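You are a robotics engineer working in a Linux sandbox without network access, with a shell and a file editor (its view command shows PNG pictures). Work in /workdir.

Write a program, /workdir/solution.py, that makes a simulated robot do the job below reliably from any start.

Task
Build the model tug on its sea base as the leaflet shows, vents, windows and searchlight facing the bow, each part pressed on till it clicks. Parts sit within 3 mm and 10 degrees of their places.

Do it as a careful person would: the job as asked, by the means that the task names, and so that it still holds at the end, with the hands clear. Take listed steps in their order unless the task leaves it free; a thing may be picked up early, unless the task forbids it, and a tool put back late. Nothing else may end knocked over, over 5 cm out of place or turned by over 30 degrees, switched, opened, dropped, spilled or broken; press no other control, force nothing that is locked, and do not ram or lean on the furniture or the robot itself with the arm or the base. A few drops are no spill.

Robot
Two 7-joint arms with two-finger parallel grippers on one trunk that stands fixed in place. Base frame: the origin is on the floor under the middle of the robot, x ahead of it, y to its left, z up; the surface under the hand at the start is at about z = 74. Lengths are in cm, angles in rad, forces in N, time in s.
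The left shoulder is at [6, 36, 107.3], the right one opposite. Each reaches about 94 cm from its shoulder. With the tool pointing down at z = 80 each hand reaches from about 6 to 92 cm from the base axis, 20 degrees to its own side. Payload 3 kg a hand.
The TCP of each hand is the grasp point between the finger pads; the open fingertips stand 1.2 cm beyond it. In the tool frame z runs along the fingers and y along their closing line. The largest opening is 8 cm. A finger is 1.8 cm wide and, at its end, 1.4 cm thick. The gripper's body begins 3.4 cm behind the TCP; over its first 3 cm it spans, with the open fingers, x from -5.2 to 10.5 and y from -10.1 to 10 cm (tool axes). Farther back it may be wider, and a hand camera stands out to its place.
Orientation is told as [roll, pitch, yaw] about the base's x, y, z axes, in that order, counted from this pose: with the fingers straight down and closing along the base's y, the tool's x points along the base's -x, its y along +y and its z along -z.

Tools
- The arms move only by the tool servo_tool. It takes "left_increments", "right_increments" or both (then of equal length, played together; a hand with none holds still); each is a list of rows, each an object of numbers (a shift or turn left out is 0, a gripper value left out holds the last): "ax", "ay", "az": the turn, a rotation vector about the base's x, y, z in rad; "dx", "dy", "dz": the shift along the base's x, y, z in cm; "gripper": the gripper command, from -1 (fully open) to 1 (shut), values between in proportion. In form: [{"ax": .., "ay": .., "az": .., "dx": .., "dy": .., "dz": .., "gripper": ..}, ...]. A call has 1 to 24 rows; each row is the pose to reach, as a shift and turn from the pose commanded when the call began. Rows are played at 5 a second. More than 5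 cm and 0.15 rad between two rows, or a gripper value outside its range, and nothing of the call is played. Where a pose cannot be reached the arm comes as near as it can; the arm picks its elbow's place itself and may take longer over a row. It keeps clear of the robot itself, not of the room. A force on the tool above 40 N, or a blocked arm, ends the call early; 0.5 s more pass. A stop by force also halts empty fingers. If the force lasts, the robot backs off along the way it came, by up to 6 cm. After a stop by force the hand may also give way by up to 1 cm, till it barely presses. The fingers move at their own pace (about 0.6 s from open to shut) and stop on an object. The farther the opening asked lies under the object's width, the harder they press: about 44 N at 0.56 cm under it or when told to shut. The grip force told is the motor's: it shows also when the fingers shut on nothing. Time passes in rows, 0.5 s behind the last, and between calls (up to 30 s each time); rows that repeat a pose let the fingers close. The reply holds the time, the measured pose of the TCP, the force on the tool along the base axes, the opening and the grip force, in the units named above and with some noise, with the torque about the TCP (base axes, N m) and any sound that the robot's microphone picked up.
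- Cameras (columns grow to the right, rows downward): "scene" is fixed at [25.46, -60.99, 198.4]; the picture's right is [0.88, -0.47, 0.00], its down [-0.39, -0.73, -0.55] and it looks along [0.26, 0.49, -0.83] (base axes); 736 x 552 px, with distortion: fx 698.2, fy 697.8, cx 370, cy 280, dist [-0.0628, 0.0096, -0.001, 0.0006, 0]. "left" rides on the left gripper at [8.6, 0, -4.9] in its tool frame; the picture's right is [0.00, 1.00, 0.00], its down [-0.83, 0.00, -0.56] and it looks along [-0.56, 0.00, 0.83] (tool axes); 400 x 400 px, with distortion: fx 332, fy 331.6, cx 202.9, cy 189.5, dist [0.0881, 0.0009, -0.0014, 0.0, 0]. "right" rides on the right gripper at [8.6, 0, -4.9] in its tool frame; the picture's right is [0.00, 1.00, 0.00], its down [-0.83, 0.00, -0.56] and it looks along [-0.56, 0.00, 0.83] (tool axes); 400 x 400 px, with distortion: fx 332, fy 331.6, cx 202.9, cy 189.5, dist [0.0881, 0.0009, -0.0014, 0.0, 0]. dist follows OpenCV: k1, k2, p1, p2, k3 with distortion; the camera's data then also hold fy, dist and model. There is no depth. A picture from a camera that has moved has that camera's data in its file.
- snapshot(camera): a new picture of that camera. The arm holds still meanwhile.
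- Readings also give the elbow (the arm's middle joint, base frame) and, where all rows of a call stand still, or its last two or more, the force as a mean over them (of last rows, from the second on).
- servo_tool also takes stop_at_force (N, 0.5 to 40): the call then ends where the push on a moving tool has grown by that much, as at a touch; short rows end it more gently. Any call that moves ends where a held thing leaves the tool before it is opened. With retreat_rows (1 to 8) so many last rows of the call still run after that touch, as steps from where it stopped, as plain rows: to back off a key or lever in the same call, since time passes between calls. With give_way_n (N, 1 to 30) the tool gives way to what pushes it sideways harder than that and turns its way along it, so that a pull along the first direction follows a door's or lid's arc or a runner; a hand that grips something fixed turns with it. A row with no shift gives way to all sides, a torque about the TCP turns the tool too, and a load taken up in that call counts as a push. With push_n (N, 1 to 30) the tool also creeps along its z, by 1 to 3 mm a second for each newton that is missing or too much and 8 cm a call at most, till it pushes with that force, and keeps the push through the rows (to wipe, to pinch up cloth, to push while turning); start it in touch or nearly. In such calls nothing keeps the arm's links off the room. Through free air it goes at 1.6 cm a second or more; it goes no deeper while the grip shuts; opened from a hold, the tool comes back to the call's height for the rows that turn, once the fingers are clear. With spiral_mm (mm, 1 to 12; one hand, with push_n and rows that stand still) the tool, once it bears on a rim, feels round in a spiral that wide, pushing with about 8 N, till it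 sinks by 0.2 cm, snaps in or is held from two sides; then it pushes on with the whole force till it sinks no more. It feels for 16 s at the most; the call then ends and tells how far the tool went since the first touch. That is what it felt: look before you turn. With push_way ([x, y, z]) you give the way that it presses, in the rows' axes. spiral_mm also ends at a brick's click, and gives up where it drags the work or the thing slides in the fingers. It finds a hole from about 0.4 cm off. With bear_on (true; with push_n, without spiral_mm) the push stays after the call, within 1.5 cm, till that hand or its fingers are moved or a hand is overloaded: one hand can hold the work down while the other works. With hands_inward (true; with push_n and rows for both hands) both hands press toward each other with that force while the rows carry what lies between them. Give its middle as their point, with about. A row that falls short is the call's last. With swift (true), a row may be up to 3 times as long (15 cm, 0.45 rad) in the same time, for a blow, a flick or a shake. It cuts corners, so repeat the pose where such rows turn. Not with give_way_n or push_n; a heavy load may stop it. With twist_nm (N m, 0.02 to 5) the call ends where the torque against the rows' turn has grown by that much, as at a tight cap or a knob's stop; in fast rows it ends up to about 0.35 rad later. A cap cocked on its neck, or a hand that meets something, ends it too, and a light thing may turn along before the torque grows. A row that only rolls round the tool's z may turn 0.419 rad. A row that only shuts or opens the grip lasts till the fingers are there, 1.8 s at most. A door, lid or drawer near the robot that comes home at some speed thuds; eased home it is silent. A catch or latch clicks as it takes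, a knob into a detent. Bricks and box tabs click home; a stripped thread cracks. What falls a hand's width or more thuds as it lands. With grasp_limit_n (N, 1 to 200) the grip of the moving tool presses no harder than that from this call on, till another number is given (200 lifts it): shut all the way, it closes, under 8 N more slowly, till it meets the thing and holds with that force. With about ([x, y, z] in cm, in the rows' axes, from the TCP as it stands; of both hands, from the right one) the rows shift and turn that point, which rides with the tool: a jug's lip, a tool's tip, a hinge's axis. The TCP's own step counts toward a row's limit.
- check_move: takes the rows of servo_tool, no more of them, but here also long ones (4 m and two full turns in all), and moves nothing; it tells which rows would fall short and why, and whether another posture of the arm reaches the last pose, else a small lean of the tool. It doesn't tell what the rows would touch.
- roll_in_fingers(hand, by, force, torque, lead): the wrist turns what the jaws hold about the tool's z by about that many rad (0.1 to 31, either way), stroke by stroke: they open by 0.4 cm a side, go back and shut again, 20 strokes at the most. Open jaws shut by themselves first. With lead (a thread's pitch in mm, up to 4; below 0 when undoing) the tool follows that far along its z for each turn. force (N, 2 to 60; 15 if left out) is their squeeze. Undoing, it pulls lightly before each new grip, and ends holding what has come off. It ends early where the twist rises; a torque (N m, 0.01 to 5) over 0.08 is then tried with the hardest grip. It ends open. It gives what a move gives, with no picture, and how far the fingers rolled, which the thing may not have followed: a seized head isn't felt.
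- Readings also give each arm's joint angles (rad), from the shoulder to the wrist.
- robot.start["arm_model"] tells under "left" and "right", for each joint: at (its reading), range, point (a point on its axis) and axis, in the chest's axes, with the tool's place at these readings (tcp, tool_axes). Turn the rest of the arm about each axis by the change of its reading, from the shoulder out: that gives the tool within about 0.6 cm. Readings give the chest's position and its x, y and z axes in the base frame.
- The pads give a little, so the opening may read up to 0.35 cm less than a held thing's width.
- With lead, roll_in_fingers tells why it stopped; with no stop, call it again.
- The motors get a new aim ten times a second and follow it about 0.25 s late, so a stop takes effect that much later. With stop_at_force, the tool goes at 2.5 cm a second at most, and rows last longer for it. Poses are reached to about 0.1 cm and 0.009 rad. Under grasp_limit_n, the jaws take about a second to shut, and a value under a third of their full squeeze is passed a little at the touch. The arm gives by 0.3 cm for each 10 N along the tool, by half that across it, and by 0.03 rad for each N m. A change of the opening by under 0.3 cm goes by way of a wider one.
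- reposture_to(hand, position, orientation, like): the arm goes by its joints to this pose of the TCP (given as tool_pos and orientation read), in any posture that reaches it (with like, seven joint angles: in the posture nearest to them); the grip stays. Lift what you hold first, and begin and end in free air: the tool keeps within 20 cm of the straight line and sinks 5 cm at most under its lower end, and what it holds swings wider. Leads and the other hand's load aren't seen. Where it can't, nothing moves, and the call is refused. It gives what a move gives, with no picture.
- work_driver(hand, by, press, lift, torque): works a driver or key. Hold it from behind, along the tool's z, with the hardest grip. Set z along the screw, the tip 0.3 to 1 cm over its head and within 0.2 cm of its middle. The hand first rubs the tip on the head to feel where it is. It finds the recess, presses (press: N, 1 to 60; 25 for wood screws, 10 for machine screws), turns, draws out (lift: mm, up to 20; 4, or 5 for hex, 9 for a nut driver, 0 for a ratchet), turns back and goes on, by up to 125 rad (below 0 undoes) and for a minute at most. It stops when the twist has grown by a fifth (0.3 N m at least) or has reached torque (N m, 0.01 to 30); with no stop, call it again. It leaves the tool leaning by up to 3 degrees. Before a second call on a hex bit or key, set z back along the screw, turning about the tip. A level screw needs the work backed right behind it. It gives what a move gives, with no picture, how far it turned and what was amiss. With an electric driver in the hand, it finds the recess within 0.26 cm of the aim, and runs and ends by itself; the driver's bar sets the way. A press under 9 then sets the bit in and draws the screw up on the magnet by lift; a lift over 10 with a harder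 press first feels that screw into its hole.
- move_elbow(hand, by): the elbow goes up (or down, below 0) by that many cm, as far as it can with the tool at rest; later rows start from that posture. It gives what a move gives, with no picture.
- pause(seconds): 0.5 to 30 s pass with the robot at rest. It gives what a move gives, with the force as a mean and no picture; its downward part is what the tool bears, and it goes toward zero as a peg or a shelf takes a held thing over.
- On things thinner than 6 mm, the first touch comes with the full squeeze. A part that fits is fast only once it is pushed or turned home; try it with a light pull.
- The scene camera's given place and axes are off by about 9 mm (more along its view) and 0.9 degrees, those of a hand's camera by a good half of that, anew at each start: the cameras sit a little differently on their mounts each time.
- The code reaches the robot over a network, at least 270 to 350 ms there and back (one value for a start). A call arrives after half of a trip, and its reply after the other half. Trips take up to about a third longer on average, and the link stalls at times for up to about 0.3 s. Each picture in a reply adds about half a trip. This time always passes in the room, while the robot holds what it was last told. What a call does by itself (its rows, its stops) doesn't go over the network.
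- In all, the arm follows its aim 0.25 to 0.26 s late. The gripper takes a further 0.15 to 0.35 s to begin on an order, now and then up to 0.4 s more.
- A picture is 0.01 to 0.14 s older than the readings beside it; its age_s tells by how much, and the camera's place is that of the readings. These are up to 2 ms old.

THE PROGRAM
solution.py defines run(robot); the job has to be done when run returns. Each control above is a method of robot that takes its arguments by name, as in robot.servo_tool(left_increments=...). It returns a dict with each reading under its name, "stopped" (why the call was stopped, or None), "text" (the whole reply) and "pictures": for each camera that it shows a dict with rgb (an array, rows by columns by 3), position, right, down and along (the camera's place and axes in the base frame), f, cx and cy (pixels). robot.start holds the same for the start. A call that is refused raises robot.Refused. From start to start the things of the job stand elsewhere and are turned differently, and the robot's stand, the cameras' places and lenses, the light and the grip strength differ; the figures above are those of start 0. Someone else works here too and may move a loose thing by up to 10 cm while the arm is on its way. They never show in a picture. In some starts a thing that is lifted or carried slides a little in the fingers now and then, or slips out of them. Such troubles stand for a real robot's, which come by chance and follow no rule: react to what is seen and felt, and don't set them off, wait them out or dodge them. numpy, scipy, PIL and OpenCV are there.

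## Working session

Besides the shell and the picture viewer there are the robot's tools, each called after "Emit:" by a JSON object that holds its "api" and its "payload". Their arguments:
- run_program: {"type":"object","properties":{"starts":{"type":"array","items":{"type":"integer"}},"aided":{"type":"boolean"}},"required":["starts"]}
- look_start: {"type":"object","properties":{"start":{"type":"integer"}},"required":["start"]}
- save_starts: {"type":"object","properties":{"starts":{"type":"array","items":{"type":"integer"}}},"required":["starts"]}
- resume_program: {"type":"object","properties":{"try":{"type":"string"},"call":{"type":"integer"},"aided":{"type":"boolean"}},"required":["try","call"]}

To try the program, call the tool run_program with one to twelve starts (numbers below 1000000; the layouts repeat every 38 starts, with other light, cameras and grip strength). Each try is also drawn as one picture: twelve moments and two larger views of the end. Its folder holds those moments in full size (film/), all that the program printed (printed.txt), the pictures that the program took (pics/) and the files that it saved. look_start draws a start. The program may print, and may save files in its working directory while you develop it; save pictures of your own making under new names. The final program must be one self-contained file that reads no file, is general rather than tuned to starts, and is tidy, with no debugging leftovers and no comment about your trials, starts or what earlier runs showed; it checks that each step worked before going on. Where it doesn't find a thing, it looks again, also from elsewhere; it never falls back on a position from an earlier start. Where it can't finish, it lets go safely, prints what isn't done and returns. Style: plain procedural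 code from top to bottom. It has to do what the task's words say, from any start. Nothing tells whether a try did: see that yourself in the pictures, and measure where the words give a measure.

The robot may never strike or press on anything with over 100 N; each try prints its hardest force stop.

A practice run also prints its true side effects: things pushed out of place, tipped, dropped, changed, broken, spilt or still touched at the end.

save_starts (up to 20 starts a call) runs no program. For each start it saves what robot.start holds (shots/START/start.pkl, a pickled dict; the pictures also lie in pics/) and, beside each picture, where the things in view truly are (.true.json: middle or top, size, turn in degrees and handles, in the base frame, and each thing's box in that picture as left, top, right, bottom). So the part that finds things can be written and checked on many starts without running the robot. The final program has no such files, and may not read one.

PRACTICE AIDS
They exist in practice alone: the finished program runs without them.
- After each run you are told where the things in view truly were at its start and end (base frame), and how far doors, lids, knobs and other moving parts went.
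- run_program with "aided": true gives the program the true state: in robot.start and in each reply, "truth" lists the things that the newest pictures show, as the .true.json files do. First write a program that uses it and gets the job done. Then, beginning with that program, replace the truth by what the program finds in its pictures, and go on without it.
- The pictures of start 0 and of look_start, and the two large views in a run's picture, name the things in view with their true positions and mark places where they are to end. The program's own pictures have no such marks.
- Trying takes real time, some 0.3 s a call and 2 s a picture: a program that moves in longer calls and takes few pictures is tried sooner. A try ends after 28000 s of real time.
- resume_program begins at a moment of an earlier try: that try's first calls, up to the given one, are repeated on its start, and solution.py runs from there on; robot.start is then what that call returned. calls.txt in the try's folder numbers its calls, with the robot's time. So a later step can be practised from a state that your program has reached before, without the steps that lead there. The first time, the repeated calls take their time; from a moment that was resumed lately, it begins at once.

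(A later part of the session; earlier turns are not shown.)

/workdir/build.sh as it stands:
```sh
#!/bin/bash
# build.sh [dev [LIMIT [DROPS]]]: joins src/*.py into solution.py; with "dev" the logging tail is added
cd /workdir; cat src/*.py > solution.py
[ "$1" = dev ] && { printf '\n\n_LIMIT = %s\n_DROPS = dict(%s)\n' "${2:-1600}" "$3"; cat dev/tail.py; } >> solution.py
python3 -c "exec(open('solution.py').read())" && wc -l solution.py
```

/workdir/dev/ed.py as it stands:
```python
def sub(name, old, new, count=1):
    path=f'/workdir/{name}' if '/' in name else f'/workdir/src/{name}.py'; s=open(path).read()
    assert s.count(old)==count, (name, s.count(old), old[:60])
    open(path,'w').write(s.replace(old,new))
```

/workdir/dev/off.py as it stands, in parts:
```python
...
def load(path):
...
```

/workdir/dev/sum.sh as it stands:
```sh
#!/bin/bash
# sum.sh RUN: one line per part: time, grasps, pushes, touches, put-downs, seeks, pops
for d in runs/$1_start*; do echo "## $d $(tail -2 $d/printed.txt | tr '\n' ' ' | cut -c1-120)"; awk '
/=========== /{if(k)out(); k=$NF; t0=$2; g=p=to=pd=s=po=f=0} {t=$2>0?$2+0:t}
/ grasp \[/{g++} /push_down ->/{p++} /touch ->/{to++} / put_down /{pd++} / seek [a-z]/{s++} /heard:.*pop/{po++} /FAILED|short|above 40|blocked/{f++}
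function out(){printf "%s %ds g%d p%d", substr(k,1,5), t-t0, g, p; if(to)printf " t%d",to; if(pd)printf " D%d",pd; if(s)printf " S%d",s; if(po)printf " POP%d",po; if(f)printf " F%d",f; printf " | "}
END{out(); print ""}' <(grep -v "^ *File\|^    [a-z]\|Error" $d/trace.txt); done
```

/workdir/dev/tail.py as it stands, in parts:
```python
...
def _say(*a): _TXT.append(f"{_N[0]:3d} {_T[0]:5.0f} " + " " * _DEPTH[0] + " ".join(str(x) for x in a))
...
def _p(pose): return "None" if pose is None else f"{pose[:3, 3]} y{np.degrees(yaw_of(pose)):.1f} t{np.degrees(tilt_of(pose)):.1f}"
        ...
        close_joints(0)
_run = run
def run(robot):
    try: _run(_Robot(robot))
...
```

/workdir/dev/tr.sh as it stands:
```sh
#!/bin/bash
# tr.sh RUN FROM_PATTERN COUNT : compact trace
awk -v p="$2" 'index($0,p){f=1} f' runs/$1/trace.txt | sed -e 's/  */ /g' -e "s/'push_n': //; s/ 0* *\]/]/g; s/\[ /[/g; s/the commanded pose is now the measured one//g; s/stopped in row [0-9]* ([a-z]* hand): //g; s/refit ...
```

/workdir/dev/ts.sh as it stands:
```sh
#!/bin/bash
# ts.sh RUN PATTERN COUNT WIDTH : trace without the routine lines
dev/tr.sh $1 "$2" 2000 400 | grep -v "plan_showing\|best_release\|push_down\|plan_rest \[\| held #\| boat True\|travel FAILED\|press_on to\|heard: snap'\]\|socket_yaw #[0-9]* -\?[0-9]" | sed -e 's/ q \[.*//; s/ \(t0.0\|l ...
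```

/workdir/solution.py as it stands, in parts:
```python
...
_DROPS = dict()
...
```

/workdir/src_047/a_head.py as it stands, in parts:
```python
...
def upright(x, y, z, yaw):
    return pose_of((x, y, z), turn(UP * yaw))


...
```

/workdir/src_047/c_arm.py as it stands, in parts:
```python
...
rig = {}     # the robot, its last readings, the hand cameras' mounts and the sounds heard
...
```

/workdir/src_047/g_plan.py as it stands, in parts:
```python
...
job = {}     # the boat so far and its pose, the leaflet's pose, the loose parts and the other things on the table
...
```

Emit:
{"api": "run_program", "payload": {"starts": [103,152,153,154,155,156,157,158], "aided": true}}

```text
start 103: the program ran to its end; ended at 986 s after 404 calls; force stops 0; side effects: none; picture: runs/048_start103/film.png
truly, at the start (base frame, cm): model sea base middle [57.8, 5.4, 75.6], turned -90.0 degrees; model hull middle [77.4, 8.2, 76.0], turned -91.0 degrees; deckhouse middle [73.6, 34.7, 75.5], turned -1.0 degrees; wheelhouse middle [69.6, 24.5, 75.5], turned -31.0 degrees; wheelhouse roof middle [50.0, 32.0, 75.1], turned 135.0 degrees; cowl vent middle [70.8, 3.2, 75.9], turned -12.0 degrees; cowl vent middle [66.1, -20.6, 75.9], turned 157.0 degrees; model smokestack middle [72.7, -18.8, 76.9], turned 0.0 degrees; lifeboat middle [47.0, -17.4, 74.6], turned 110.0 degrees; model winch middle [77.6, -32.9, 75.0], turned -131.0 degrees; model mast middle [61.5, -33.4, 78.8], turned -102.0 degrees; model buoy middle [57.5, 32.1, 75.9], turned 40.0 degrees; small green-based valve middle [64.1, -39.1, 77.5], turned -110.0 degrees; pointer knob middle [56.2, -40.0, 75.0], turned -55.0 degrees; black-based power valve middle [70.1, -39.1, 79.6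], turned -125.0 degrees; small green-based valve middle [64.1, -45.5, 77.5], turned -60.0 degrees
truly, at the end (base frame, cm): model sea base middle [57.8, 5.5, 75.6], turned -90.0 degrees; model hull middle [59.0, 5.5, 78.4], turned -90.0 degrees; deckhouse middle [59.0, 5.5, 81.0], turned -90.0 degrees; wheelhouse middle [59.0, 0.5, 83.2], turned -90.0 degrees; wheelhouse roof middle [59.0, 0.5, 85.4], turned -90.0 degrees; cowl vent middle [60.0, 7.7, 83.6], turned -90.0 degrees; cowl vent middle [57.9, 7.7, 83.6], turned -93.0 degrees; model smokestack middle [59.0, 4.5, 84.6], turned -90.0 degrees; lifeboat middle [59.0, 10.6, 82.3], turned 90.0 degrees; model winch middle [59.0, 15.3, 80.5], turned -90.0 degrees; model mast middle [59.0, -3.6, 84.3], turned -89.0 degrees; model buoy middle [53.5, -3.7, 78.3], turned -90.0 degrees; red speaker capsule middle [48.8, 50.0, 74.8], turned -90.0 degrees; small green-based valve middle [64.1, -39.1, 77.5], turned -110.0 degrees; pointer knob middle [56.2, -40.0, 75.0], turned -55.0 degrees; black-based power valve middle [70.1, -39.1, 79.6], turned -125.0 degrees
heard 11 snap 0 pop

start 152: the program ran to its end; ended at 909 s after 349 calls; force stops 0; side effects: none; picture: runs/048_start152/film.png
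truly, at the start (base frame, cm): model sea base middle [59.3, 6.7, 75.6], turned -13.0 degrees; model hull middle [82.4, 12.9, 76.0], turned -93.0 degrees; deckhouse middle [70.9, 30.2, 75.5], turned -115.0 degrees; wheelhouse middle [52.8, 26.0, 75.5], turned 103.0 degrees; wheelhouse roof middle [58.8, 38.4, 75.1], turned -99.0 degrees; cowl vent middle [83.3, -20.7, 75.9], turned 55.0 degrees; cowl vent middle [42.4, -17.0, 75.9], turned -164.0 degrees; model smokestack middle [88.4, -25.1, 76.9], turned -112.0 degrees; lifeboat middle [75.5, -17.0, 74.6], turned -104.0 degrees; model winch middle [66.3, -15.8, 75.0], turned 32.0 degrees; model mast middle [71.3, -10.2, 78.8], turned -147.0 degrees; model buoy middle [90.8, 40.2, 75.9], turned -47.0 degrees; red speaker capsule middle [53.8, 55.0, 74.8], turned -90.0 degrees; pointer knob middle [61.2, -35.0, 75.0], turned -55.0 degrees; small green-based valve middle [69.1, -34.1, 77.5], turned -110.0 degrees; baffle ring middle [64.0, 56.0, 74.8], turned -90.0 degrees
truly, at the end (base frame, cm): model sea base middle [59.3, 6.7, 75.6], turned -13.0 degrees; model hull middle [59.5, 7.9, 78.4], turned -13.0 degrees; deckhouse middle [59.5, 7.9, 81.0], turned -13.0 degrees; wheelhouse middle [64.4, 6.7, 83.2], turned -13.0 degrees; wheelhouse roof middle [64.4, 6.7, 85.4], turned -13.0 degrees; cowl vent middle [57.6, 9.4, 83.6], turned -13.0 degrees; cowl vent middle [57.1, 7.4, 83.6], turned -10.0 degrees; model smokestack middle [60.5, 7.6, 84.6], turned 76.0 degrees; lifeboat middle [54.6, 9.0, 82.3], turned -13.0 degrees; model winch middle [50.0, 10.1, 80.5], turned -13.0 degrees; model mast middle [68.4, 5.8, 84.3], turned 167.0 degrees; model buoy middle [67.3, 0.4, 78.3], turned -101.0 degrees; pointer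 knob middle [61.2, -35.0, 75.0], turned -55.0 degrees; small green-based valve middle [69.1, -34.1, 77.5], turned -110.0 degrees; black-based power valve middle [75.1, -34.1, 79.6], turned -125.0 degrees; red speaker capsule middle [53.8, 55.0, 74.8], turned -90.0 degrees
heard 11 snap 0 pop

start 153: the program ran to its end; ended at 1157 s after 450 calls; force stops 0; side effects: none; picture: runs/048_start153/film.png
truly, at the start (base frame, cm): model sea base middle [49.2, -11.6, 75.6], turned -89.0 degrees; model hull middle [77.0, -5.6, 76.0], turned -93.0 degrees; deckhouse middle [49.4, 15.5, 75.5], turned -42.0 degrees; wheelhouse middle [70.0, -5.1, 75.5], turned -87.0 degrees; wheelhouse roof middle [63.7, 5.7, 75.1], turned 79.0 degrees; cowl vent middle [71.9, -41.6, 75.9], turned 99.0 degrees; cowl vent middle [60.7, -23.2, 75.9], turned 66.0 degrees; model smokestack middle [61.6, -39.0, 76.9], turned -169.0 degrees; lifeboat middle [79.3, -31.9, 74.6], turned -75.0 degrees; model winch middle [75.6, -24.8, 75.0], turned -165.0 degrees; model mast middle [61.9, -10.7, 78.8], turned -45.0 degrees; model buoy middle [64.0, 26.7, 75.9], turned -98.0 degrees; pointer knob middle [56.2, -50.0, 75.0], turned -55.0 degrees; small green-based valve middle [64.1, -49.1, 77.5], turned -110.0 degrees; black-based power valve middle [70.1, -49.1, 79.6], turned -125.0 degrees; ear pad middle [71.5, 41.5, 75.3], turned -90.0 degrees
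truly, at the end (base frame, cm): model sea base middle [49.1, -11.6, 75.6], turned -89.0 degrees; model hull middle [50.3, -11.6, 78.4], turned -89.0 degrees; deckhouse middle [50.3, -11.6, 81.0], turned -89.0 degrees; wheelhouse middle [50.4, -16.6, 83.2], turned -89.0 degrees; wheelhouse roof middle [50.4, -16.6, 85.4], turned -89.0 degrees; cowl vent middle [51.3, -9.4, 83.6], turned -86.0 degrees; cowl vent middle [49.2, -9.4, 83.6], turned -90.0 degrees; model smokestack middle [50.3, -12.6, 84.6], turned 2.0 degrees; lifeboat middle [50.3, -6.5, 82.3], turned 91.0 degrees; model winch middle [50.2, -1.8, 80.5], turned 91.0 degrees; model mast middle [50.4, -20.7, 84.3], turned 89.0 degrees; model buoy middle [45.0, -20.9, 78.3], turned -179.0 degrees; pointer knob middle [56.2, -50.0, 75.0], turned -55.0 degrees; small green-based valve middle [64.1, -49.1, 77.5], turned -110.0 degrees; pointer knob middle [56.2, -56.6, 75.0], turned -115.0 degrees; red speaker capsule middle [48.8, 40.0, 74.8], turned -90.0 degrees
heard 11 snap 0 pop

start 154: the program ran to its end; ended at 921 s after 377 calls; force stops 0; side effects: none; picture: runs/048_start154/film.png
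truly, at the start (base frame, cm): model sea base middle [62.2, -2.0, 75.6], turned -90.0 degrees; model hull middle [76.3, 4.1, 76.0], turned -79.0 degrees; deckhouse middle [62.9, 26.2, 75.5], turned -101.0 degrees; wheelhouse middle [51.2, 28.4, 75.5], turned 118.0 degrees; wheelhouse roof middle [47.1, -7.0, 75.1], turned -138.0 degrees; cowl vent middle [68.2, -35.3, 75.9], turned 99.0 degrees; cowl vent middle [52.2, -13.1, 75.9], turned -91.0 degrees; model smokestack middle [77.8, -22.9, 76.9], turned 17.0 degrees; lifeboat middle [73.5, -35.5, 74.6], turned 173.0 degrees; model winch middle [75.8, -13.3, 75.0], turned -25.0 degrees; model mast middle [47.2, -36.8, 78.8], turned -73.0 degrees; model buoy middle [81.5, 27.8, 75.9], turned 0.0 degrees; pointer knob middle [56.2, -45.0, 75.0], turned -55.0 degrees; small green-based valve middle [64.1, -44.1, 77.5], turned -110.0 degrees; black-based power valve middle [70.1, -44.1, 79.6], turned -125.0 degrees; red speaker capsule middle [48.8, 45.0, 74.8], turned -90.0 degrees
truly, at the end (base frame, cm): model sea base middle [62.2, -2.0, 75.6], turned -90.0 degrees; model hull middle [63.4, -2.0, 78.4], turned -90.0 degrees; deckhouse middle [63.4, -2.0, 81.0], turned -90.0 degrees; wheelhouse middle [63.4, -7.0, 83.2], turned -90.0 degrees; wheelhouse roof middle [63.4, -7.0, 85.4], turned -90.0 degrees; cowl vent middle [64.4, 0.2, 83.6], turned -91.0 degrees; cowl vent middle [62.3, 0.2, 83.6], turned -91.0 degrees; model smokestack middle [63.4, -3.0, 84.6], turned 89.0 degrees; lifeboat middle [63.4, 3.1, 82.3], turned 90.0 degrees; model winch middle [63.3, 7.8, 80.5], turned -90.0 degrees; model mast middle [63.4, -11.1, 84.3], turned 91.0 degrees; model buoy middle [57.9, -11.2, 78.3], turned 91.0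 degrees; small green-based valve middle [64.1, -44.1, 77.5], turned -110.0 degrees; pointer knob middle [56.2, -45.0, 75.0], turned -55.0 degrees; black-based power valve middle [70.1, -44.1, 79.6], turned -125.0 degrees; red speaker capsule middle [48.8, 45.0, 74.8], turned -90.0 degrees
heard 11 snap 0 pop

start 155: the program ran to its end; ended at 866 s after 339 calls; force stops 0; side effects: none; picture: runs/048_start155/film.png
truly, at the start (base frame, cm): model sea base middle [66.9, -9.1, 75.6], turned -87.0 degrees; model hull middle [80.1, -14.1, 76.0], turned -90.0 degrees; deckhouse middle [84.7, 21.4, 75.5], turned -45.0 degrees; wheelhouse middle [53.8, 24.2, 75.5], turned 48.0 degrees; wheelhouse roof middle [53.0, -12.5, 75.1], turned 105.0 degrees; cowl vent middle [50.4, -5.0, 75.9], turned 163.0 degrees; cowl vent middle [54.2, -18.8, 75.9], turned 87.0 degrees; model smokestack middle [50.8, -36.0, 76.9], turned -127.0 degrees; lifeboat middle [88.8, -39.1, 74.6], turned -172.0 degrees; model winch middle [69.1, -40.9, 75.0], turned -77.0 degrees; model mast middle [59.6, -42.4, 78.8], turned -38.0 degrees; model buoy middle [77.9, 7.1, 75.9], turned -93.0 degrees; red speaker capsule middle [53.8, 35.0, 74.8], turned -90.0 degrees; baffle ring middle [64.0, 36.0, 74.8], turned -90.0 degrees; pointer knob middle [61.2, -55.0, 75.0], turned -55.0 degrees; small green-based valve middle [69.1, -54.1, 77.5], turned -110.0 degrees
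truly, at the end (base frame, cm): model sea base middle [66.8, -9.1, 75.6], turned -87.0 degrees; model hull middle [68.0, -9.0, 78.4], turned -86.0 degrees; deckhouse middle [68.0, -9.0, 81.0], turned -87.0 degrees; wheelhouse middle [68.3, -14.0, 83.2], turned -86.0 degrees; wheelhouse roof middle [68.3, -14.0, 85.4], turned -87.0 degrees; cowl vent middle [69.0, -6.8, 83.6], turned -90.0 degrees; cowl vent middle [66.9, -6.9, 83.6], turned -88.0 degrees; model smokestack middle [68.1, -10.0, 84.6], turned 3.0 degrees; lifeboat middle [67.7, -3.9, 82.3], turned 93.0 degrees; model winch middle [67.4, 0.8, 80.5], turned -87.0 degrees; model mast middle [68.6, -18.1, 84.3], turned 93.0 degrees; model buoy middle [63.1, -18.5, 78.3], turned 5.0 degrees; red speaker capsule middle [53.8, 35.0, 74.8], turned -90.0 degrees; baffle ring middle [64.0, 36.0, 74.8], turned -90.0 degrees
heard 12 snap 1 pop

start 156: the program ran to its end; ended at 846 s after 334 calls; force stops 0; side effects: none; picture: runs/048_start156/film.png
truly, at the start (base frame, cm): model sea base middle [53.9, -1.5, 75.6], turned -60.0 degrees; model hull middle [76.3, -2.8, 76.0], turned -90.0 degrees; deckhouse middle [63.2, 22.3, 75.5], turned -167.0 degrees; wheelhouse middle [45.9, 22.9, 75.5], turned -142.0 degrees; wheelhouse roof middle [54.3, 31.3, 75.1], turned 58.0 degrees; cowl vent middle [48.4, -30.6, 75.9], turned -16.0 degrees; cowl vent middle [59.7, -31.0, 75.9], turned 37.0 degrees; model smokestack middle [68.0, -24.0, 76.9], turned 97.0 degrees; lifeboat middle [55.9, -24.2, 74.6], turned 116.0 degrees; model winch middle [76.7, -28.1, 75.0], turned 146.0 degrees; model mast middle [91.5, -24.2, 78.8], turned 138.0 degrees; model buoy middle [80.9, 25.0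, 75.9], turned 80.0 degrees; small green-based valve middle [64.1, -39.1, 77.5], turned -110.0 degrees; black-based power valve middle [70.1, -39.1, 79.6], turned -125.0 degrees; pointer knob middle [56.2, -40.0, 75.0], turned -55.0 degrees; small green-based valve middle [64.1, -45.5, 77.5], turned -60.0 degrees
truly, at the end (base frame, cm): model sea base middle [53.8, -1.6, 75.6], turned -60.0 degrees; model hull middle [54.9, -0.9, 78.4], turned -60.0 degrees; deckhouse middle [54.9, -0.9, 81.0], turned -60.0 degrees; wheelhouse middle [57.4, -5.3, 83.2], turned -60.0 degrees; wheelhouse roof middle [57.4, -5.3, 85.4], turned -60.0 degrees; cowl vent middle [52.9, 0.4, 83.6], turned -59.0 degrees; cowl vent middle [54.7, 1.5, 83.6], turned -60.0 degrees; model smokestack middle [55.4, -1.8, 84.6], turned 120.0 degrees; lifeboat middle [52.4, 3.5, 82.3], turned 120.0 degrees; model winch middle [50.0, 7.5, 80.5], turned 120.0 degrees; model mast middle [59.4, -8.8, 84.3], turned 119.0 degrees; model buoy middle [54.8, -11.7, 78.3], turned 119.0 degrees; pointer knob middle [56.2, -40.0, 75.0], turned -55.0 degrees; small green-based valve middle [64.1, -39.1, 77.5], turned -110.0 degrees; black-based power valve middle [70.1, -39.1, 79.6], turned -125.0 degrees; pointer knob middle [56.2, -46.6, 75.0], turned -115.0 degrees
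heard 11 snap 0 pop

start 157: the program ran to its end; ended at 870 s after 345 calls; force stops 0; side effects: none; picture: runs/048_start157/film.png
truly, at the start (base frame, cm): model sea base middle [55.3, 3.5, 75.6], turned 5.0 degrees; model hull middle [78.5, 4.1, 76.0], turned 98.0 degrees; deckhouse middle [81.2, 34.1, 75.5], turned -70.0 degrees; wheelhouse middle [55.1, 28.4, 75.5], turned 78.0 degrees; wheelhouse roof middle [67.4, 28.2, 75.1], turned 117.0 degrees; cowl vent middle [74.8, -24.9, 75.9], turned -32.0 degrees; cowl vent middle [66.3, -10.0, 75.9], turned -69.0 degrees; model smokestack middle [64.3, -16.7, 76.9], turned -9.0 degrees; lifeboat middle [66.6, 17.6, 74.6], turned 100.0 degrees; model winch middle [81.4, -21.3, 75.0], turned -145.0 degrees; model mast middle [86.3, -24.6, 78.8], turned 152.0 degrees; model buoy middle [73.9, 29.5, 75.9], turned 130.0 degrees; small green-based valve middle [69.1, -34.1, 77.5], turned -110.0 degrees; black-based power valve middle [75.1, -34.1, 79.6], turned -125.0 degrees; pointer knob middle [61.2, -35.0, 75.0], turned -55.0 degrees; small green-based valve middle [69.1, -40.5, 77.5], turned -60.0 degrees
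truly, at the end (base frame, cm): model sea base middle [55.2, 3.5, 75.6], turned 5.0 degrees; model hull middle [55.1, 4.7, 78.4], turned 5.0 degrees; deckhouse middle [55.1, 4.7, 81.0], turned 5.0 degrees; wheelhouse middle [60.1, 5.2, 83.2], turned 5.0 degrees; wheelhouse roof middle [60.1, 5.2, 85.4], turned 5.0 degrees; cowl vent middle [52.8, 5.6, 83.6], turned 6.0 degrees; cowl vent middle [53.0, 3.5, 83.6], turned 1.0 degrees; model smokestack middle [56.1, 4.8, 84.6], turned 95.0 degrees; lifeboat middle [50.0, 4.3, 82.3], turned 6.0 degrees; model winch middle [45.3, 3.8, 80.5], turned -174.0 degrees; model mast middle [64.2, 5.6, 84.3], turned -176.0 degrees; model buoy middle [64.8, 0.1, 78.3], turned 6.0 degrees; pointer knob middle [61.2, -35.0, 75.0], turned -55.0 degrees; small green-based valve middle [69.1, -34.1, 77.5], turned -110.0 degrees; pointer knob middle [61.2, -41.6, 75.0], turned -115.0 degrees; black-based power valve middle [75.1, -34.1, 79.6], turned -125.0 degrees
heard 11 snap 0 pop

start 158: the program ran to its end; ended at 1053 s after 413 calls; force stops 0; side effects: none; picture: runs/048_start158/film.png
truly, at the start (base frame, cm): model sea base middle [49.5, 3.8, 75.6], turned 147.0 degrees; model hull middle [74.8, 9.9, 76.0], turned -92.0 degrees; deckhouse middle [61.3, 30.4, 75.5], turned -173.0 degrees; wheelhouse middle [65.2, 23.3, 75.5], turned 170.0 degrees; wheelhouse roof middle [47.0, 27.2, 75.1], turned -38.0 degrees; cowl vent middle [72.3, -30.4, 75.9], turned -55.0 degrees; cowl vent middle [62.6, -17.7, 75.9], turned 18.0 degrees; model smokestack middle [57.1, -17.4, 76.9], turned 119.0 degrees; lifeboat middle [45.6, -24.1, 74.6], turned -108.0 degrees; model winch middle [77.0, -12.4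, 75.0], turned -176.0 degrees; model mast middle [60.7, -22.8, 78.8], turned -133.0 degrees; model buoy middle [82.1, 29.1, 75.9], turned 98.0 degrees; small green-based valve middle [64.1, -39.1, 77.5], turned -110.0 degrees; pointer knob middle [56.2, -40.0, 75.0], turned -55.0 degrees; black-based power valve middle [70.1, -39.1, 79.6], turned -125.0 degrees; small green-based valve middle [64.1, -45.5, 77.5], turned -60.0 degrees
truly, at the end (base frame, cm): model sea base middle [49.4, 3.8, 75.6], turned 147.0 degrees; model hull middle [48.8, 2.8, 78.4], turned 146.0 degrees; deckhouse middle [48.8, 2.8, 81.0], turned 146.0 degrees; wheelhouse middle [44.6, 5.6, 83.2], turned 146.0 degrees; wheelhouse roof middle [44.6, 5.6, 85.4], turned 146.0 degrees; cowl vent middle [51.2, 2.5, 83.6], turned 147.0 degrees; cowl vent middle [50.0, 0.7, 83.6], turned 147.0 degrees; model smokestack middle [48.0, 3.4, 84.6], turned 148.0 degrees; lifeboat middle [53.0, 0.0, 82.3], turned 146.0 degrees; model winch middle [57.0, -2.6, 80.5], turned -33.0 degrees; model mast middle [41.2, 7.8, 84.3], turned -32.0 degrees; model buoy middle [44.1, 12.5, 78.3], turned 55.0 degrees; red speaker capsule middle [48.8, 50.0, 74.8], turned -90.0 degrees; pointer knob middle [56.2, -40.0, 75.0], turned -55.0 degrees; small green-based valve middle [64.1, -39.1, 77.5], turned -110.0 degrees; black-based power valve middle [70.1, -39.1, 79.6], turned -125.0 degrees
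heard 11 snap 0 pop
```

```bash
cd /workdir; cp -r src src_048; dev/sum.sh 048; cat > dev/t68.py <<'EOF'
import pickle,glob,numpy as np
names={'model sea base','model hull','deckhouse','wheelhouse','wheelhouse roof','model smokestack','lifeboat','model winch','model mast','model buoy'}
for p in sorted(glob.glob('runs/04[58]_*/log.pkl')):
    D=pickle.load(open(p,'rb')); last={}; out=[]
    for n,v in enumerate(D['log']):
        for t in v.get('truth') or []:
            if t['name'] in names:
                c=np.array(t['centre'])
                if t['name'] in last:
                    m,c0=last[t['name']]
                    if 1.5<np.linalg.norm(c-c0)<11 and abs(c[2]-c0[2])<0.1 and c[2]<79 and t['tilt']<3:
                        out.append(f"{t['name']} #{m}-{n} {v['tag']} built {v['state']['built']} d{np.linalg.norm(c-c0):.1f}")
                last[t['name']]=(n,c)
    print(p[5:17],out)
EOF
python3 dev/t68.py
```

```text
## runs/048_start103 heard 11 snap 0 pop 
hull 59s g1 p1 | deckh 39s g1 p1 | vent 60s g1 p3 | vent 58s g1 p4 | lifeb 36s g1 p1 | smoke 81s g1 p1 | wheel 91s g2 p1 S1 | roof 90s g2 p2 t1 D1 | mast 64s g1 p3 | winch 117s g1 p7 t1 | buoy 112s g1 p1 | 
## runs/048_start152 heard 11 snap 0 pop 
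hull 57s g1 p1 | deckh 57s g1 p1 | vent 52s g1 p1 | vent 43s g1 p1 | lifeb 37s g1 p1 | smoke 108s g1 p3 | wheel 48s g1 p1 | roof 62s g1 p1 t1 | mast 48s g1 p1 | winch 35s g1 p1 | buoy 175s g2 p2 D1 | 
## runs/048_start153 heard 11 snap 0 pop 
hull 56s g1 p1 | deckh 52s g1 p1 | vent 53s g1 p1 | vent 42s g1 p1 | lifeb 44s g1 p1 | smoke 86s g1 p1 | wheel 36s g1 p1 | roof 102s g2 p2 t1 D1 | mast 46s g1 p1 | winch 49s g1 p1 | buoy 405s g4 p2 D2 S3 F3 | 
## runs/048_start154 heard 11 snap 0 pop 
hull 53s g1 p1 | deckh 38s g1 p1 | vent 46s g1 p1 | vent 37s g1 p1 | lifeb 83s g2 p3 D1 | smoke 76s g1 p1 | wheel 104s g2 p3 D1 | roof 48s g1 p1 t1 | mast 43s g1 p1 | winch 104s g2 p2 D1 | buoy 105s g1 p1 | 
## runs/048_start155 heard 12 snap 1 pop 
hull 40s g1 p1 | deckh 58s g1 p1 | vent 46s g1 p1 | vent 43s g1 p1 | lifeb 52s g1 p1 | smoke 98s g1 p2 | wheel 85s g1 p3 t2 POP1 | roof 61s g1 p1 t1 | mast 42s g1 p1 | winch 41s g1 p1 | buoy 112s g1 p1 | 
## runs/048_start156 heard 11 snap 0 pop 
hull 40s g1 p1 | deckh 57s g1 p1 | vent 53s g1 p1 | vent 39s g1 p1 | lifeb 37s g1 p1 | smoke 80s g1 p1 | wheel 60s g1 p3 | roof 59s g1 p1 t1 | mast 51s g1 p1 | winch 71s g1 p3 t1 | buoy 114s g1 p1 | 
## runs/048_start157 heard 11 snap 0 pop 
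hull 55s g1 p1 | deckh 46s g1 p1 | vent 44s g1 p1 | vent 42s g1 p1 | lifeb 44s g1 p1 | smoke 97s g1 p1 | wheel 44s g1 p1 | roof 60s g1 p1 t1 F1 | mast 49s g1 p1 | winch 36s g1 p1 | buoy 171s g2 p3 D1 | 
## runs/048_start158 heard 11 snap 0 pop 
hull 64s g1 p1 | deckh 102s g2 p1 S1 | vent 52s g1 p1 | vent 104s g2 p2 D1 F1 | lifeb 37s g1 p1 | smoke 83s g1 p1 | wheel 53s g1 p2 | roof 61s g1 p1 t1 | mast 162s g2 p1 D1 S1 F9 | winch 39s g1 p1 | buoy 107s g1 p1 | 
045_start82/ ['lifeboat #57-58 grasp built 4 d9.0', 'model winch #105-106 look_round built 9 d4.2']
045_start83/ []
045_start84/ []
045_start85/ []
045_start86/ []
045_start87/ []
045_start88/ []
045_start89/ ['deckhouse #33-34 grasp built 1 d8.1', 'model buoy #72-73 look_round built 10 d5.1']
045_start90/ []
045_start91/ ['model hull #27-28 look_round built 0 d3.9', 'model buoy #71-84 grasp built 10 d8.1']
045_start92/ ['model hull #27-28 look_round built 0 d3.9']
045_start93/ []
048_start103 ['wheelhouse #54-55 grasp built 6 d9.0']
048_start152 []
048_start153 []
048_start154 []
048_start155 []
048_start156 []
048_start157 []
048_start158 ['deckhouse #37-38 grasp built 1 d9.0']
```

```bash
cd /workdir && cat > /tmp/e2.py <<'EOF'
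exec(open('/workdir/dev/ed.py').read())
sub('dev/tail.py','''_run = run
''','''if _DROPS.get("shift"):
    _DONE = []
    def _shift(moment):
        rng = np.random.default_rng(int(rig["start"]["left_tool_pos"][0] * 100) + len(_DONE))
        if moment not in _DONE:
            _DONE.append(moment); a = rng.uniform(0, 7); d = rng.uniform(1, 9)
            job["base"] = job["base"] @ upright(d * np.cos(a), d * np.sin(a), 0, rng.uniform(-.2, .2)); _say("DEV SHIFT", moment, round(d, 1), _p(job["base"]))
    _cc, _po = calibrate_closely, press_on
    def calibrate_closely(views):
        _shift("calibrate"); return _cc(views)
    def press_on(hand, part, place):
        if part["kind"] in ("hull", "vent"): _shift(part["kind"])
        return _po(hand, part, place)
_run = run
''')
EOF
python3 /tmp/e2.py; ./build.sh dev 720 'shift=1'
```

```text
2059 solution.py
```

Emit:
{"api": "run_program", "payload": {"starts": [159,160,161,162], "aided": true}}

```text
start 159: the program ran to its end; ended at 722 s after 221 calls; force stops 0; side effects: none; picture: runs/049_start159/film.png
truly, at the start (base frame, cm): model sea base middle [49.8, -0.6, 75.6], turned 171.0 degrees; model hull middle [76.2, -6.2, 76.0], turned -91.0 degrees; deckhouse middle [67.6, 28.7, 75.5], turned -113.0 degrees; wheelhouse middle [51.6, 33.2, 75.5], turned 104.0 degrees; wheelhouse roof middle [55.8, 16.3, 75.1], turned 121.0 degrees; cowl vent middle [59.3, -30.9, 75.9], turned -155.0 degrees; cowl vent middle [82.1, -11.9, 75.9], turned 87.0 degrees; model smokestack middle [45.6, -22.5, 76.9], turned -76.0 degrees; lifeboat middle [52.7, -13.7, 74.6], turned 26.0 degrees; model winch middle [69.3, -24.4, 75.0], turned -143.0 degrees; model mast middle [55.5, -26.1, 78.8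], turned 0.0 degrees; model buoy middle [80.4, 14.2, 75.9], turned -162.0 degrees; black-based power valve middle [70.1, -39.1, 79.6], turned -125.0 degrees; small green-based valve middle [64.1, -39.1, 77.5], turned -110.0 degrees; small green-based valve middle [64.1, -45.5, 77.5], turned -60.0 degrees; black-based power valve middle [76.5, -39.1, 79.6], turned -65.0 degrees
truly, at the end (base frame, cm): model sea base middle [49.8, -0.6, 75.6], turned 171.0 degrees; model hull middle [68.3, 10.1, 76.0], turned -61.0 degrees; deckhouse middle [67.6, 28.7, 75.5], turned -113.0 degrees; wheelhouse middle [51.6, 33.2, 75.5], turned 104.0 degrees; wheelhouse roof middle [55.8, 16.3, 75.1], turned 121.0 degrees; cowl vent middle [82.1, -11.9, 75.9], turned 87.0 degrees; model smokestack middle [45.6, -22.5, 76.9], turned -76.0 degrees; lifeboat middle [52.7, -13.7, 74.6], turned 26.0 degrees; model buoy middle [80.4, 14.2, 75.9], turned -162.0 degrees; red speaker capsule middle [48.8, 50.0, 74.8], turned -90.0 degrees; radio module middle [48.5, 58.5, 74.6], turned -110.0 degrees; baffle ring middle [59.0, 51.0, 74.8], turned -90.0 degrees
CRASH
heard 0 snap 0 pop

start 160: the program ran to its end; ended at 722 s after 282 calls; force stops 0; side effects: wj tug funnel is still touched; picture: runs/049_start160/film.png
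truly, at the start (base frame, cm): model sea base middle [67.6, 5.9, 75.6], turned -90.0 degrees; model hull middle [81.9, 0.7, 76.0], turned -95.0 degrees; deckhouse middle [89.1, 31.5, 75.5], turned -143.0 degrees; wheelhouse middle [43.4, 16.7, 75.5], turned -35.0 degrees; wheelhouse roof middle [75.9, 28.8, 75.1], turned 10.0 degrees; cowl vent middle [76.6, -17.7, 75.9], turned 108.0 degrees; cowl vent middle [44.2, -2.3, 75.9], turned -92.0 degrees; model smokestack middle [71.2, -17.6, 76.9], turned 133.0 degrees; lifeboat middle [52.9, -5.3, 74.6], turned 141.0 degrees; model winch middle [85.4, -21.4, 75.0], turned 117.0 degrees; model mast middle [54.1, -20.0, 78.8], turned 62.0 degrees; model buoy middle [83.8, 21.9, 75.9], turned -135.0 degrees; pointer knob middle [61.2, -40.0, 75.0], turned -55.0 degrees; small green-based valve middle [69.1, -39.1, 77.5], turned -110.0 degrees; black-based power valve middle [75.1, -39.1, 79.6], turned -125.0 degrees; small green-based valve middle [69.1, -45.5, 77.5], turned -60.0 degrees
truly, at the end (base frame, cm): model sea base middle [67.6, 5.9, 75.6], turned -90.0 degrees; model hull middle [68.8, 5.9, 78.4], turned -90.0 degrees; deckhouse middle [68.8, 5.9, 81.0], turned -90.0 degrees; wheelhouse middle [43.4, 16.7, 75.5], turned -35.0 degrees; wheelhouse roof middle [75.9, 28.8, 75.1], turned 10.0 degrees; cowl vent middle [69.8, 8.1, 83.6], turned -90.0 degrees; cowl vent middle [67.7, 8.1, 83.6], turned -90.0 degrees; model smokestack middle [59.8, -14.3, 81.4], turned 60.0 degrees; lifeboat middle [68.8, 11.0, 82.3], turned 90.0 degrees; model winch middle [85.4, -21.4, 75.0], turned 117.0 degrees; model mast middle [54.1, -20.0, 78.8], turned 62.0 degrees; model buoy middle [83.8, 21.9, 75.9], turned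 -135.0 degrees; small green-based valve middle [69.1, -39.1, 77.5], turned -110.0 degrees; pointer knob middle [61.2, -40.0, 75.0], turned -55.0 degrees; black-based power valve middle [75.1, -39.1, 79.6], turned -125.0 degrees; small green-based valve middle [69.1, -45.5, 77.5], turned -60.0 degrees
CRASH
heard 5 snap 0 pop

start 161: the program ran to its end; ended at 721 s after 286 calls; force stops 0; side effects: wj tug vent0 is still touched; picture: runs/049_start161/film.png
truly, at the start (base frame, cm): model sea base middle [61.8, 9.2, 75.6], turned -90.0 degrees; model hull middle [76.5, 1.7, 76.0], turned -80.0 degrees; deckhouse middle [64.3, 39.5, 75.5], turned -110.0 degrees; wheelhouse middle [47.7, 34.0, 75.5], turned 158.0 degrees; wheelhouse roof middle [46.0, 23.7, 75.1], turned -77.0 degrees; cowl vent middle [47.6, 8.0, 75.9], turned 95.0 degrees; cowl vent middle [43.0, 0.7, 75.9], turned -3.0 degrees; model smokestack middle [54.2, -10.8, 76.9], turned -75.0 degrees; lifeboat middle [49.8, 11.5, 74.6], turned -166.0 degrees; model winch middle [67.6, -14.9, 75.0], turned -112.0 degrees; model mast middle [79.9, -25.2, 78.8], turned -133.0 degrees; model buoy middle [79.0, 30.5, 75.9], turned 123.0 degrees; small green-based valve middle [64.1, -34.1, 77.5], turned -110.0 degrees; pointer knob middle [56.2, -35.0, 75.0], turned -55.0 degrees; black-based power valve middle [70.1, -34.1, 79.6], turned -125.0 degrees; small green-based valve middle [64.1, -40.5, 77.5], turned -60.0 degrees
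truly, at the end (base frame, cm): model sea base middle [61.7, 9.2, 75.6], turned -90.0 degrees; model hull middle [62.9, 9.2, 78.4], turned -90.0 degrees; deckhouse middle [62.9, 9.2, 81.0], turned -91.0 degrees; wheelhouse middle [47.7, 34.0, 75.5], turned 158.0 degrees; wheelhouse roof middle [46.0, 23.7, 75.1], turned -77.0 degrees; cowl vent middle [61.9, 11.5, 83.6], turned -93.0 degrees; cowl vent middle [64.0, 11.4, 83.6], turned -89.0 degrees; model smokestack middle [54.2, -10.8, 76.9], turned -75.0 degrees; lifeboat middle [49.8, 11.5, 74.6], turned -166.0 degrees; model winch middle [67.6, -14.9, 75.0], turned -112.0 degrees; model mast middle [79.9, -25.2, 78.8], turned -133.0 degrees; model buoy middle [79.0, 30.5, 75.9], turned 123.0 degrees; model leaflet middle [93.4, 8.0, 91.3], turned -90.0 degrees; pointer knob middle [56.2, -41.6, 75.0], turned -115.0 degrees; pilot lens middle [56.2, -47.8, 75.1], turned 90.0 degrees; pointer knob middle [56.2, -35.0, 75.0], turned -55.0 degrees
CRASH
heard 5 snap 1 pop

start 162: the program ran to its end; ended at 720 s after 272 calls; force stops 0; side effects: none; picture: runs/049_start162/film.png
truly, at the start (base frame, cm): model sea base middle [62.2, 3.0, 75.6], turned -87.0 degrees; model hull middle [75.3, 0.3, 76.0], turned -87.0 degrees; deckhouse middle [61.1, 30.0, 75.5], turned -170.0 degrees; wheelhouse middle [58.1, 37.4, 75.5], turned -140.0 degrees; wheelhouse roof middle [73.5, 29.5, 75.1], turned 135.0 degrees; cowl vent middle [45.0, 7.9, 75.9], turned 2.0 degrees; cowl vent middle [84.4, -24.4, 75.9], turned 128.0 degrees; model smokestack middle [79.1, -27.7, 76.9], turned 61.0 degrees; lifeboat middle [50.9, 1.4, 74.6], turned 87.0 degrees; model winch middle [58.0, -23.9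, 75.0], turned -148.0 degrees; model mast middle [63.2, -33.3, 78.8], turned -78.0 degrees; model buoy middle [58.8, 22.9, 75.9], turned 90.0 degrees; small green-based valve middle [64.1, -39.1, 77.5], turned -110.0 degrees; black-based power valve middle [70.1, -39.1, 79.6], turned -125.0 degrees; pointer knob middle [56.2, -40.0, 75.0], turned -55.0 degrees; small green-based valve middle [64.1, -45.5, 77.5], turned -60.0 degrees
truly, at the end (base frame, cm): model sea base middle [62.2, 3.0, 75.6], turned -87.0 degrees; model hull middle [63.4, 3.1, 78.4], turned -87.0 degrees; deckhouse middle [63.4, 3.1, 81.0], turned -87.0 degrees; wheelhouse middle [58.1, 37.4, 75.5], turned -140.0 degrees; wheelhouse roof middle [73.5, 29.5, 75.1], turned 135.0 degrees; cowl vent middle [64.3, 5.3, 83.6], turned -91.0 degrees; cowl vent middle [71.2, 11.8, 74.7], turned -92.0 degrees; model smokestack middle [79.1, -27.7, 76.9], turned 61.0 degrees; lifeboat middle [50.9, 1.4, 74.6], turned 87.0 degrees; model winch middle [58.0, -23.9, 75.0], turned -148.0 degrees; model mast middle [63.2, -33.3, 78.8], turned -78.0 degrees; model buoy middle [58.8, 22.9, 75.9], turned 90.0 degrees; model leaflet middle [93.4, 3.0, 91.3], turned -90.0 degrees; pointer knob middle [56.2, -46.6, 75.0], turned -115.0 degrees; pointer knob middle [56.2, -40.0, 75.0], turned -55.0 degrees; pilot lens middle [56.2, -52.8, 75.1], turned 90.0 degrees
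CRASH
heard 3 snap 0 pop
```

```bash
cd /workdir && dev/ts.sh 049_start159 "DEV SHIFT" 90 160
```

```text
56 143 DEV SHIFT calibrate 2.2 [48.8 1.3 74.] y173.0
85 222 find_boat True 0.6 [49.8 -0.5 74.] y170.7
333 calibrate_closely 0.8 [49.8 -0.6 74.] y170.4 | err [0.1 0.0 0.0] y-0.6 tilt 0 [(array([-0.3, 0.2, 0.2]), array([-0.7, -0.7, 1.1])), (array([0.0, 0.4, -0.0])
333 fit_part =========== hull
344 grasp [76.2 -6.1 74.] y-91.3 right cost 2.3 w5.6 [76.2 -6.1 76.6] y89 l[-0. -15.]
351 recheck True #48 share 0.5 cert 0.4 [76.2 -6.1 74.] y-91.5 | err [0.0 0.0 -0.0] y-0.5 tilt 0
363 DEV SHIFT hull 1.1 [48.9 -0.3 74.] y162.5
373 line_up True share 0.8
400 > servo r {14, 'spiral_mm': 3} [48.9, -1.4, 79.9] F [-0.7, 1.3, 4.6] w 5.6 ['the right tool went since the first touch: [0.2, -0.0, 0.0]']
426 > servo r {14, 'spiral_mm': 3} [48.8, -1.3, 79.9] F [0.1, 1.6, 7.5] w 5.6 ['the right tool went since the first touch: [0.2, 0.0, -0.0]']
453 > servo r {14, 'spiral_mm': 3} [49.2, -1.4, 79.9] F [-0.6, 0.8, 6.6] w 5.6 ['the right tool went since the first touch: [0.2, -0.0, -0.0]']
477 > servo r {14, 'spiral_mm': 3} [48.9, -1.6, 79.9] F [-0.5, 2.2, 5.9] w 5.6 ['the right tool went since the first touch: [0.2, 0.0, -0.0]']
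504 > servo r {14, 'spiral_mm': 3} [48.9, -1.2, 79.9] F [-0.2, 0.9, 6.8] w 5.6 ['the right tool went since the first touch: [0.2, -0.0, -0.0]']
530 > servo r {14, 'spiral_mm': 3} [48.6, -1.4, 79.9] F [-0.4, 0.3, 7.3] w 5.6 ['the right tool went since the first touch: [0.2, -0.0, -0.0]']
557 > servo r {14, 'spiral_mm': 3} [49.2, -1.5, 79.9] F [-1.7, 2.3, 6.2] w 5.6 ['the right tool went since the first touch: [0.2, 0.0, -0.0]']
584 > servo r {14, 'spiral_mm': 3} [48.8, -1.5, 79.9] F [0.4, 0.3, 6.0] w 5.6 ['the right tool went since the first touch: [0.3, -0.0, -0.0]']
611 > servo r {14, 'spiral_mm': 3} [49.1, -1.0, 79.8] F [-1.1, 3.0, 6.5] w 5.6 ['the right tool went since the first touch: [0.1, 0.2, -0.0]']
638 > servo r {14, 'spiral_mm': 3} [48.3, -0.8, 79.8] F [-1.8, -0.4, 6.8] w 5.6 ['the right tool went since the first touch: [-0.1, 0.3, -0.0]']
665 > servo r {14, 'spiral_mm': 3} [48.6, -1.5, 79.9] F [1.6, 0.9, 5.2] w 5.6 ['the right tool went since the first touch: [-0.2, 0.0, 0.0]']
669 press_on False
675 line_up True share 0.8
678 > servo r {'stop_at_force': 4} [48.7, -1.3, 80.2] F [-0.7, 0.5, -1.4] w 5.5 changed by as much as was asked; the commanded pose now lies on the row's line, 
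678 move short right [48.7 -1.4 80.1] y-17 l[-14. 6.] at [48.7 -1.3 80.2] y-17 l[-14. 6.]
680 press_on False
680 put_down hull
722 Traceback (most recent call last):
File "solution.py", line 2054, in run
try: _run(_Robot(robot))
~~~~^^^^^^^^^^^^^^^
File "solution.py", line 1899, in run
build()
~~~~~^^
File "solution.py", line 1868, in build
if not fit_part(kind):
~~~~~~~~^^^^^^
File "solution.py", line 1968, in wrapped
try: out = fn(*a, **k)
~~^^^^^^^^^
File "solution.py", line 1806, in fit_part
find_boat(hand)
~~~~~~~~~^^^^^^
File "solution.py", line 1968, in wrapped
try: out = fn(*a, **k)
~~^^^^^^^^^
File "solution.py", line 1497, in find_boat
pose, share = search_boat(look_round(middle, distance, hand))
~~~~~~~~~~^^^^^^^^^^^^^^^^^^^^^^^^
File "solution.py", line 1312, in look_round
return look_from(hand, [pose for _, _, pose in sorted(chosen, key=first)])
File "solution.py", line 1296, in look_from
views.append(look(hand))
~~~~^^^^^^
File "solution.py", line 1255, in look
return read_table(take_view(hand))
~~~~~~~~~^^^^^^
File "solution.py", line 1956, in take_view
v = _take(hand); f = _sys._getframe(2); tag =
File "solution.py", line 432, in take_view
return view_of(hand, note(rig["robot"].snapshot(camera=hand))["pictures"][hand])
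~~~~~~~~~~~~~~~~~~~~~^^^^^^^^^^^^^
File "solution.py", line 1936, in call
if _T[0] > _LIMIT: raise TimeoutError("dev limit")
^^^^^^^^^^^^^^^^^^^^^^^^^^^^^^^
TimeoutError: dev limit
```

```bash
cd /workdir && dev/sum.sh 049; for s in 160 161 162; do echo "# $s"; grep -h "DEV SHIFT\|find_boat\|calibrate_closely\|line_up" runs/049_start$s/trace.txt | cut -c1-130; done
```

```text
## runs/049_start159 CRASH heard 0 snap 0 pop 
hull 389s g1 p12 D1 F1 | 
## runs/049_start160 CRASH heard 5 snap 0 pop 
hull 88s g1 p1 | deckh 63s g1 p2 | vent 112s g1 p3 | vent 38s g1 p1 | lifeb 42s g1 p1 | smoke 59s g1 p0 | 
## runs/049_start161 CRASH heard 5 snap 1 pop 
hull 180s g2 p2 t1 S1 POP1 | deckh 40s g1 p1 | vent 87s g1 p1 | vent 93s g1 p7 | 
## runs/049_start162 CRASH heard 3 snap 0 pop 
hull 102s g1 p1 | deckh 50s g1 p1 | vent 86s g1 p3 t1 | vent 104s g1 p2 | vent -672s g0 p0 S1 | 
# 160
 56   138 DEV SHIFT calibrate 7.8 [65.46 13.3  74.  ] y-98.2 t0.0
 85   211  find_boat -> True 0.82 [67.58  5.8  74.  ] y-89.9 t0.0
126   320 calibrate_closely -> 0.76 [67.56  5.87 74.  ] y-90.0 t0.0 | err [-0.07 -0.02  0.05] y-0.0 tilt 0 [(array([0.39, 0.27, 0.
137   344  DEV SHIFT hull 8.5 [59.09  6.39 74.  ] y-83.9 t0.0
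142   353   line_up -> False share 0.1
151   374   find_boat -> True 0.81 [67.64  5.76 74.  ] y-89.8 t0.0
157   398   line_up -> True share 0.82
179   455   line_up -> True share 0.86
195   497  DEV SHIFT vent 3.6 [63.98  6.23 74.  ] y-86.7 t0.0
201   509   line_up -> False share 0.28
210   530   find_boat -> True 0.3 [67.66  5.77 74.  ] y-89.9 t0.0
# 161
 56   139 DEV SHIFT calibrate 5.5 [58.45 13.57 74.  ] y-88.0 t0.0
 85   212  find_boat -> True 0.55 [61.79  9.17 74.  ] y-90.3 t0.0
126   321 calibrate_closely -> 0.71 [61.77  9.16 74.  ] y-90.3 t0.0 | err [-0.07 -0.03  0.05] y-0.3 tilt 0 [(array([ 0.2 ,  0.24, 
162   420  DEV SHIFT hull 7.3 [56.19  4.42 74.  ] y-89.0 t0.0
167   429   line_up -> False share 0.21
176   450   find_boat -> True 0.87 [61.73  9.13 74.  ] y-90.4 t0.0
182   472   line_up -> True share 0.81
209   530   line_up -> True share 0.77
222   558  DEV SHIFT vent 7.7 [58.59  2.12 74.  ] y-90.8 t0.0
227   566   line_up -> False share 0.22
236   590   find_boat -> True 0.41 [61.76  9.1  74.  ] y-90.5 t0.0
# 162
 56   143 DEV SHIFT calibrate 2.9 [64.78  1.65 74.  ] y-88.5 t0.0
 85   219  find_boat -> True 0.89 [62.21  2.92 74.  ] y-87.0 t0.0
126   330 calibrate_closely -> 0.74 [62.13  2.93 74.  ] y-86.9 t0.0 | err [-0.11 -0.06  0.05] y0.1 tilt 0 [(array([-0.39, -0.14, -
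140   366  DEV SHIFT hull 5.3 [65.22 -1.48 74.  ] y-86.5 t0.0
145   372   line_up -> False share 0.26
154   395   find_boat -> True 0.58 [62.09  2.91 74.  ] y-87.0 t0.0
160   418   line_up -> True share 0.86
181   464   line_up -> True share 0.8
197   507  DEV SHIFT vent 4.3 [63.09  7.1  74.  ] y-79.8 t0.0
234   602   line_up -> False share 0.38
243   626   find_boat -> True 0.36 [62.07  2.95 74.  ] y-87.0 t0.0
```

```bash
cd /workdir && dev/ts.sh 049_start161 "== hull" 24 150; echo; dev/ts.sh 049_start162 "== vent" 40 150 | grep -v "^File\|^~\|^\^"| head -34
```

```text
321 fit_part =========== hull
339 grasp [76.5 1.7 74.] y-80.1 left cost 2.3 w5.6 [76.5 1.7 76.6] y-80 l[3. -15.]
344 recheck False #48 share 0.2 cert 0.1 None 
352 grasp False w8.0
352 seek hull
365 search hull 0.4[76. 10. 74.]t0 0.4[76. 10. 74.]t0 0.4[76. 10. 74.]t0
389 search hull 0.4[76. 10. 74.]t0 0.4[76. 10. 74.]t0 0.4[76. 10. 74.]t0
389 seek [76.3 9.6 74.] y-79.3 | err [0.0 -0.0 -0.0] y-0.3 tilt 0
404 grasp [76.3 9.6 74.] y-79.3 left cost 2.3 w5.6 [76.3 9.6 76.6] y-79 l[3. -15.]
409 recheck True #56 share 0.4 cert 0.4 [76.3 9.6 74.] y-79.4 | err [0.0 -0.0 -0.0] y-0.4 tilt 0
420 DEV SHIFT hull 7.3 [56.1 4.4 74.] y-89.0
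429 line_up False share 0.2
450 find_boat True 0.8 [61.7 9.1 74.] y-90.4
472 line_up True share 0.8
481 > servo l {14, 'spiral_mm': 3} [62.8, 9.2, 79.2] F [3.4, -0.1, -1.6] w 5.6 it sank and bears again, or is held from two sides;  ['the left tool we
481 press_on True
482 > servo l {} [62.7, 9.2, 79.2] F [0.4, 0.7, 0.2] w 7.0 ['heard: pop']
485 fit_part True
501 touch hull 0.0 open 0
501 fit_part =========== deckhouse
507 grasp [64.3 39.4 74.] y-110.4 left cost 0.1 w3.5 [64.3 39.4 75.6] y-110
513 recheck True #66 share 0.5 cert 0.8 [64.3 39.5 74.] y-110.3 | err [0.0 0.0 0.0] y-0.3 tilt 0
530 line_up True share 0.7
536 press_on True

482 fit_part =========== vent
482 grasp [84.3 -24.4 74.] y124.5 right cost 3.2 w1.2 [84.3 -24.4 76.0] y65 l[10. -5.]
496 recheck True #62 share 0.7 cert 0.7 [84.3 -24.3 74.] y126.8 | err [-0.0 0.0 0.0] y-1.2 tilt 0
507 DEV SHIFT vent 4.3 [63.0 7.1 74.] y-79.8
520 boat False #[64] share 0.1 [63.0 7.1 74.] y-79.8 | err [0.9 4.1 0.0] y7.2 tilt 0
533 press_on True
537 fit_part True
568 touch vent -3.7 open 1
568 fit_part =========== vent
568 grasp [44.9 7.9 74.] y2.2 left cost 1.1 w1.2 [44.9 7.9 76.0] y-88 l[-11. -0.]
582 recheck True #66 share 0.6 cert 0.6 [44.9 7.8 74.] y7.4 | err [-0.0 -0.0 0.0] y5.4 tilt 0
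602 boat False #[68] share 0.2 [63.0 7.1 74.] y-79.8 | err [0.9 4.1 0.0] y7.2 tilt 0
602 line_up False share 0.3
626 find_boat True 0.3 [62.0 2.9 74.] y-87.0
668 press_on True
672 fit_part True
672 fit_part =========== vent
672 seek vent
720 Traceback (most recent call last):
try: _run(_Robot(robot))
build()
if not fit_part(kind):
try: out = fn(*a, **k)
if part["baffled"] > 2 or (part["pose"] is None and not seek(part)):
try: out = fn(*a, **k)
for views in sweeps(part):
```

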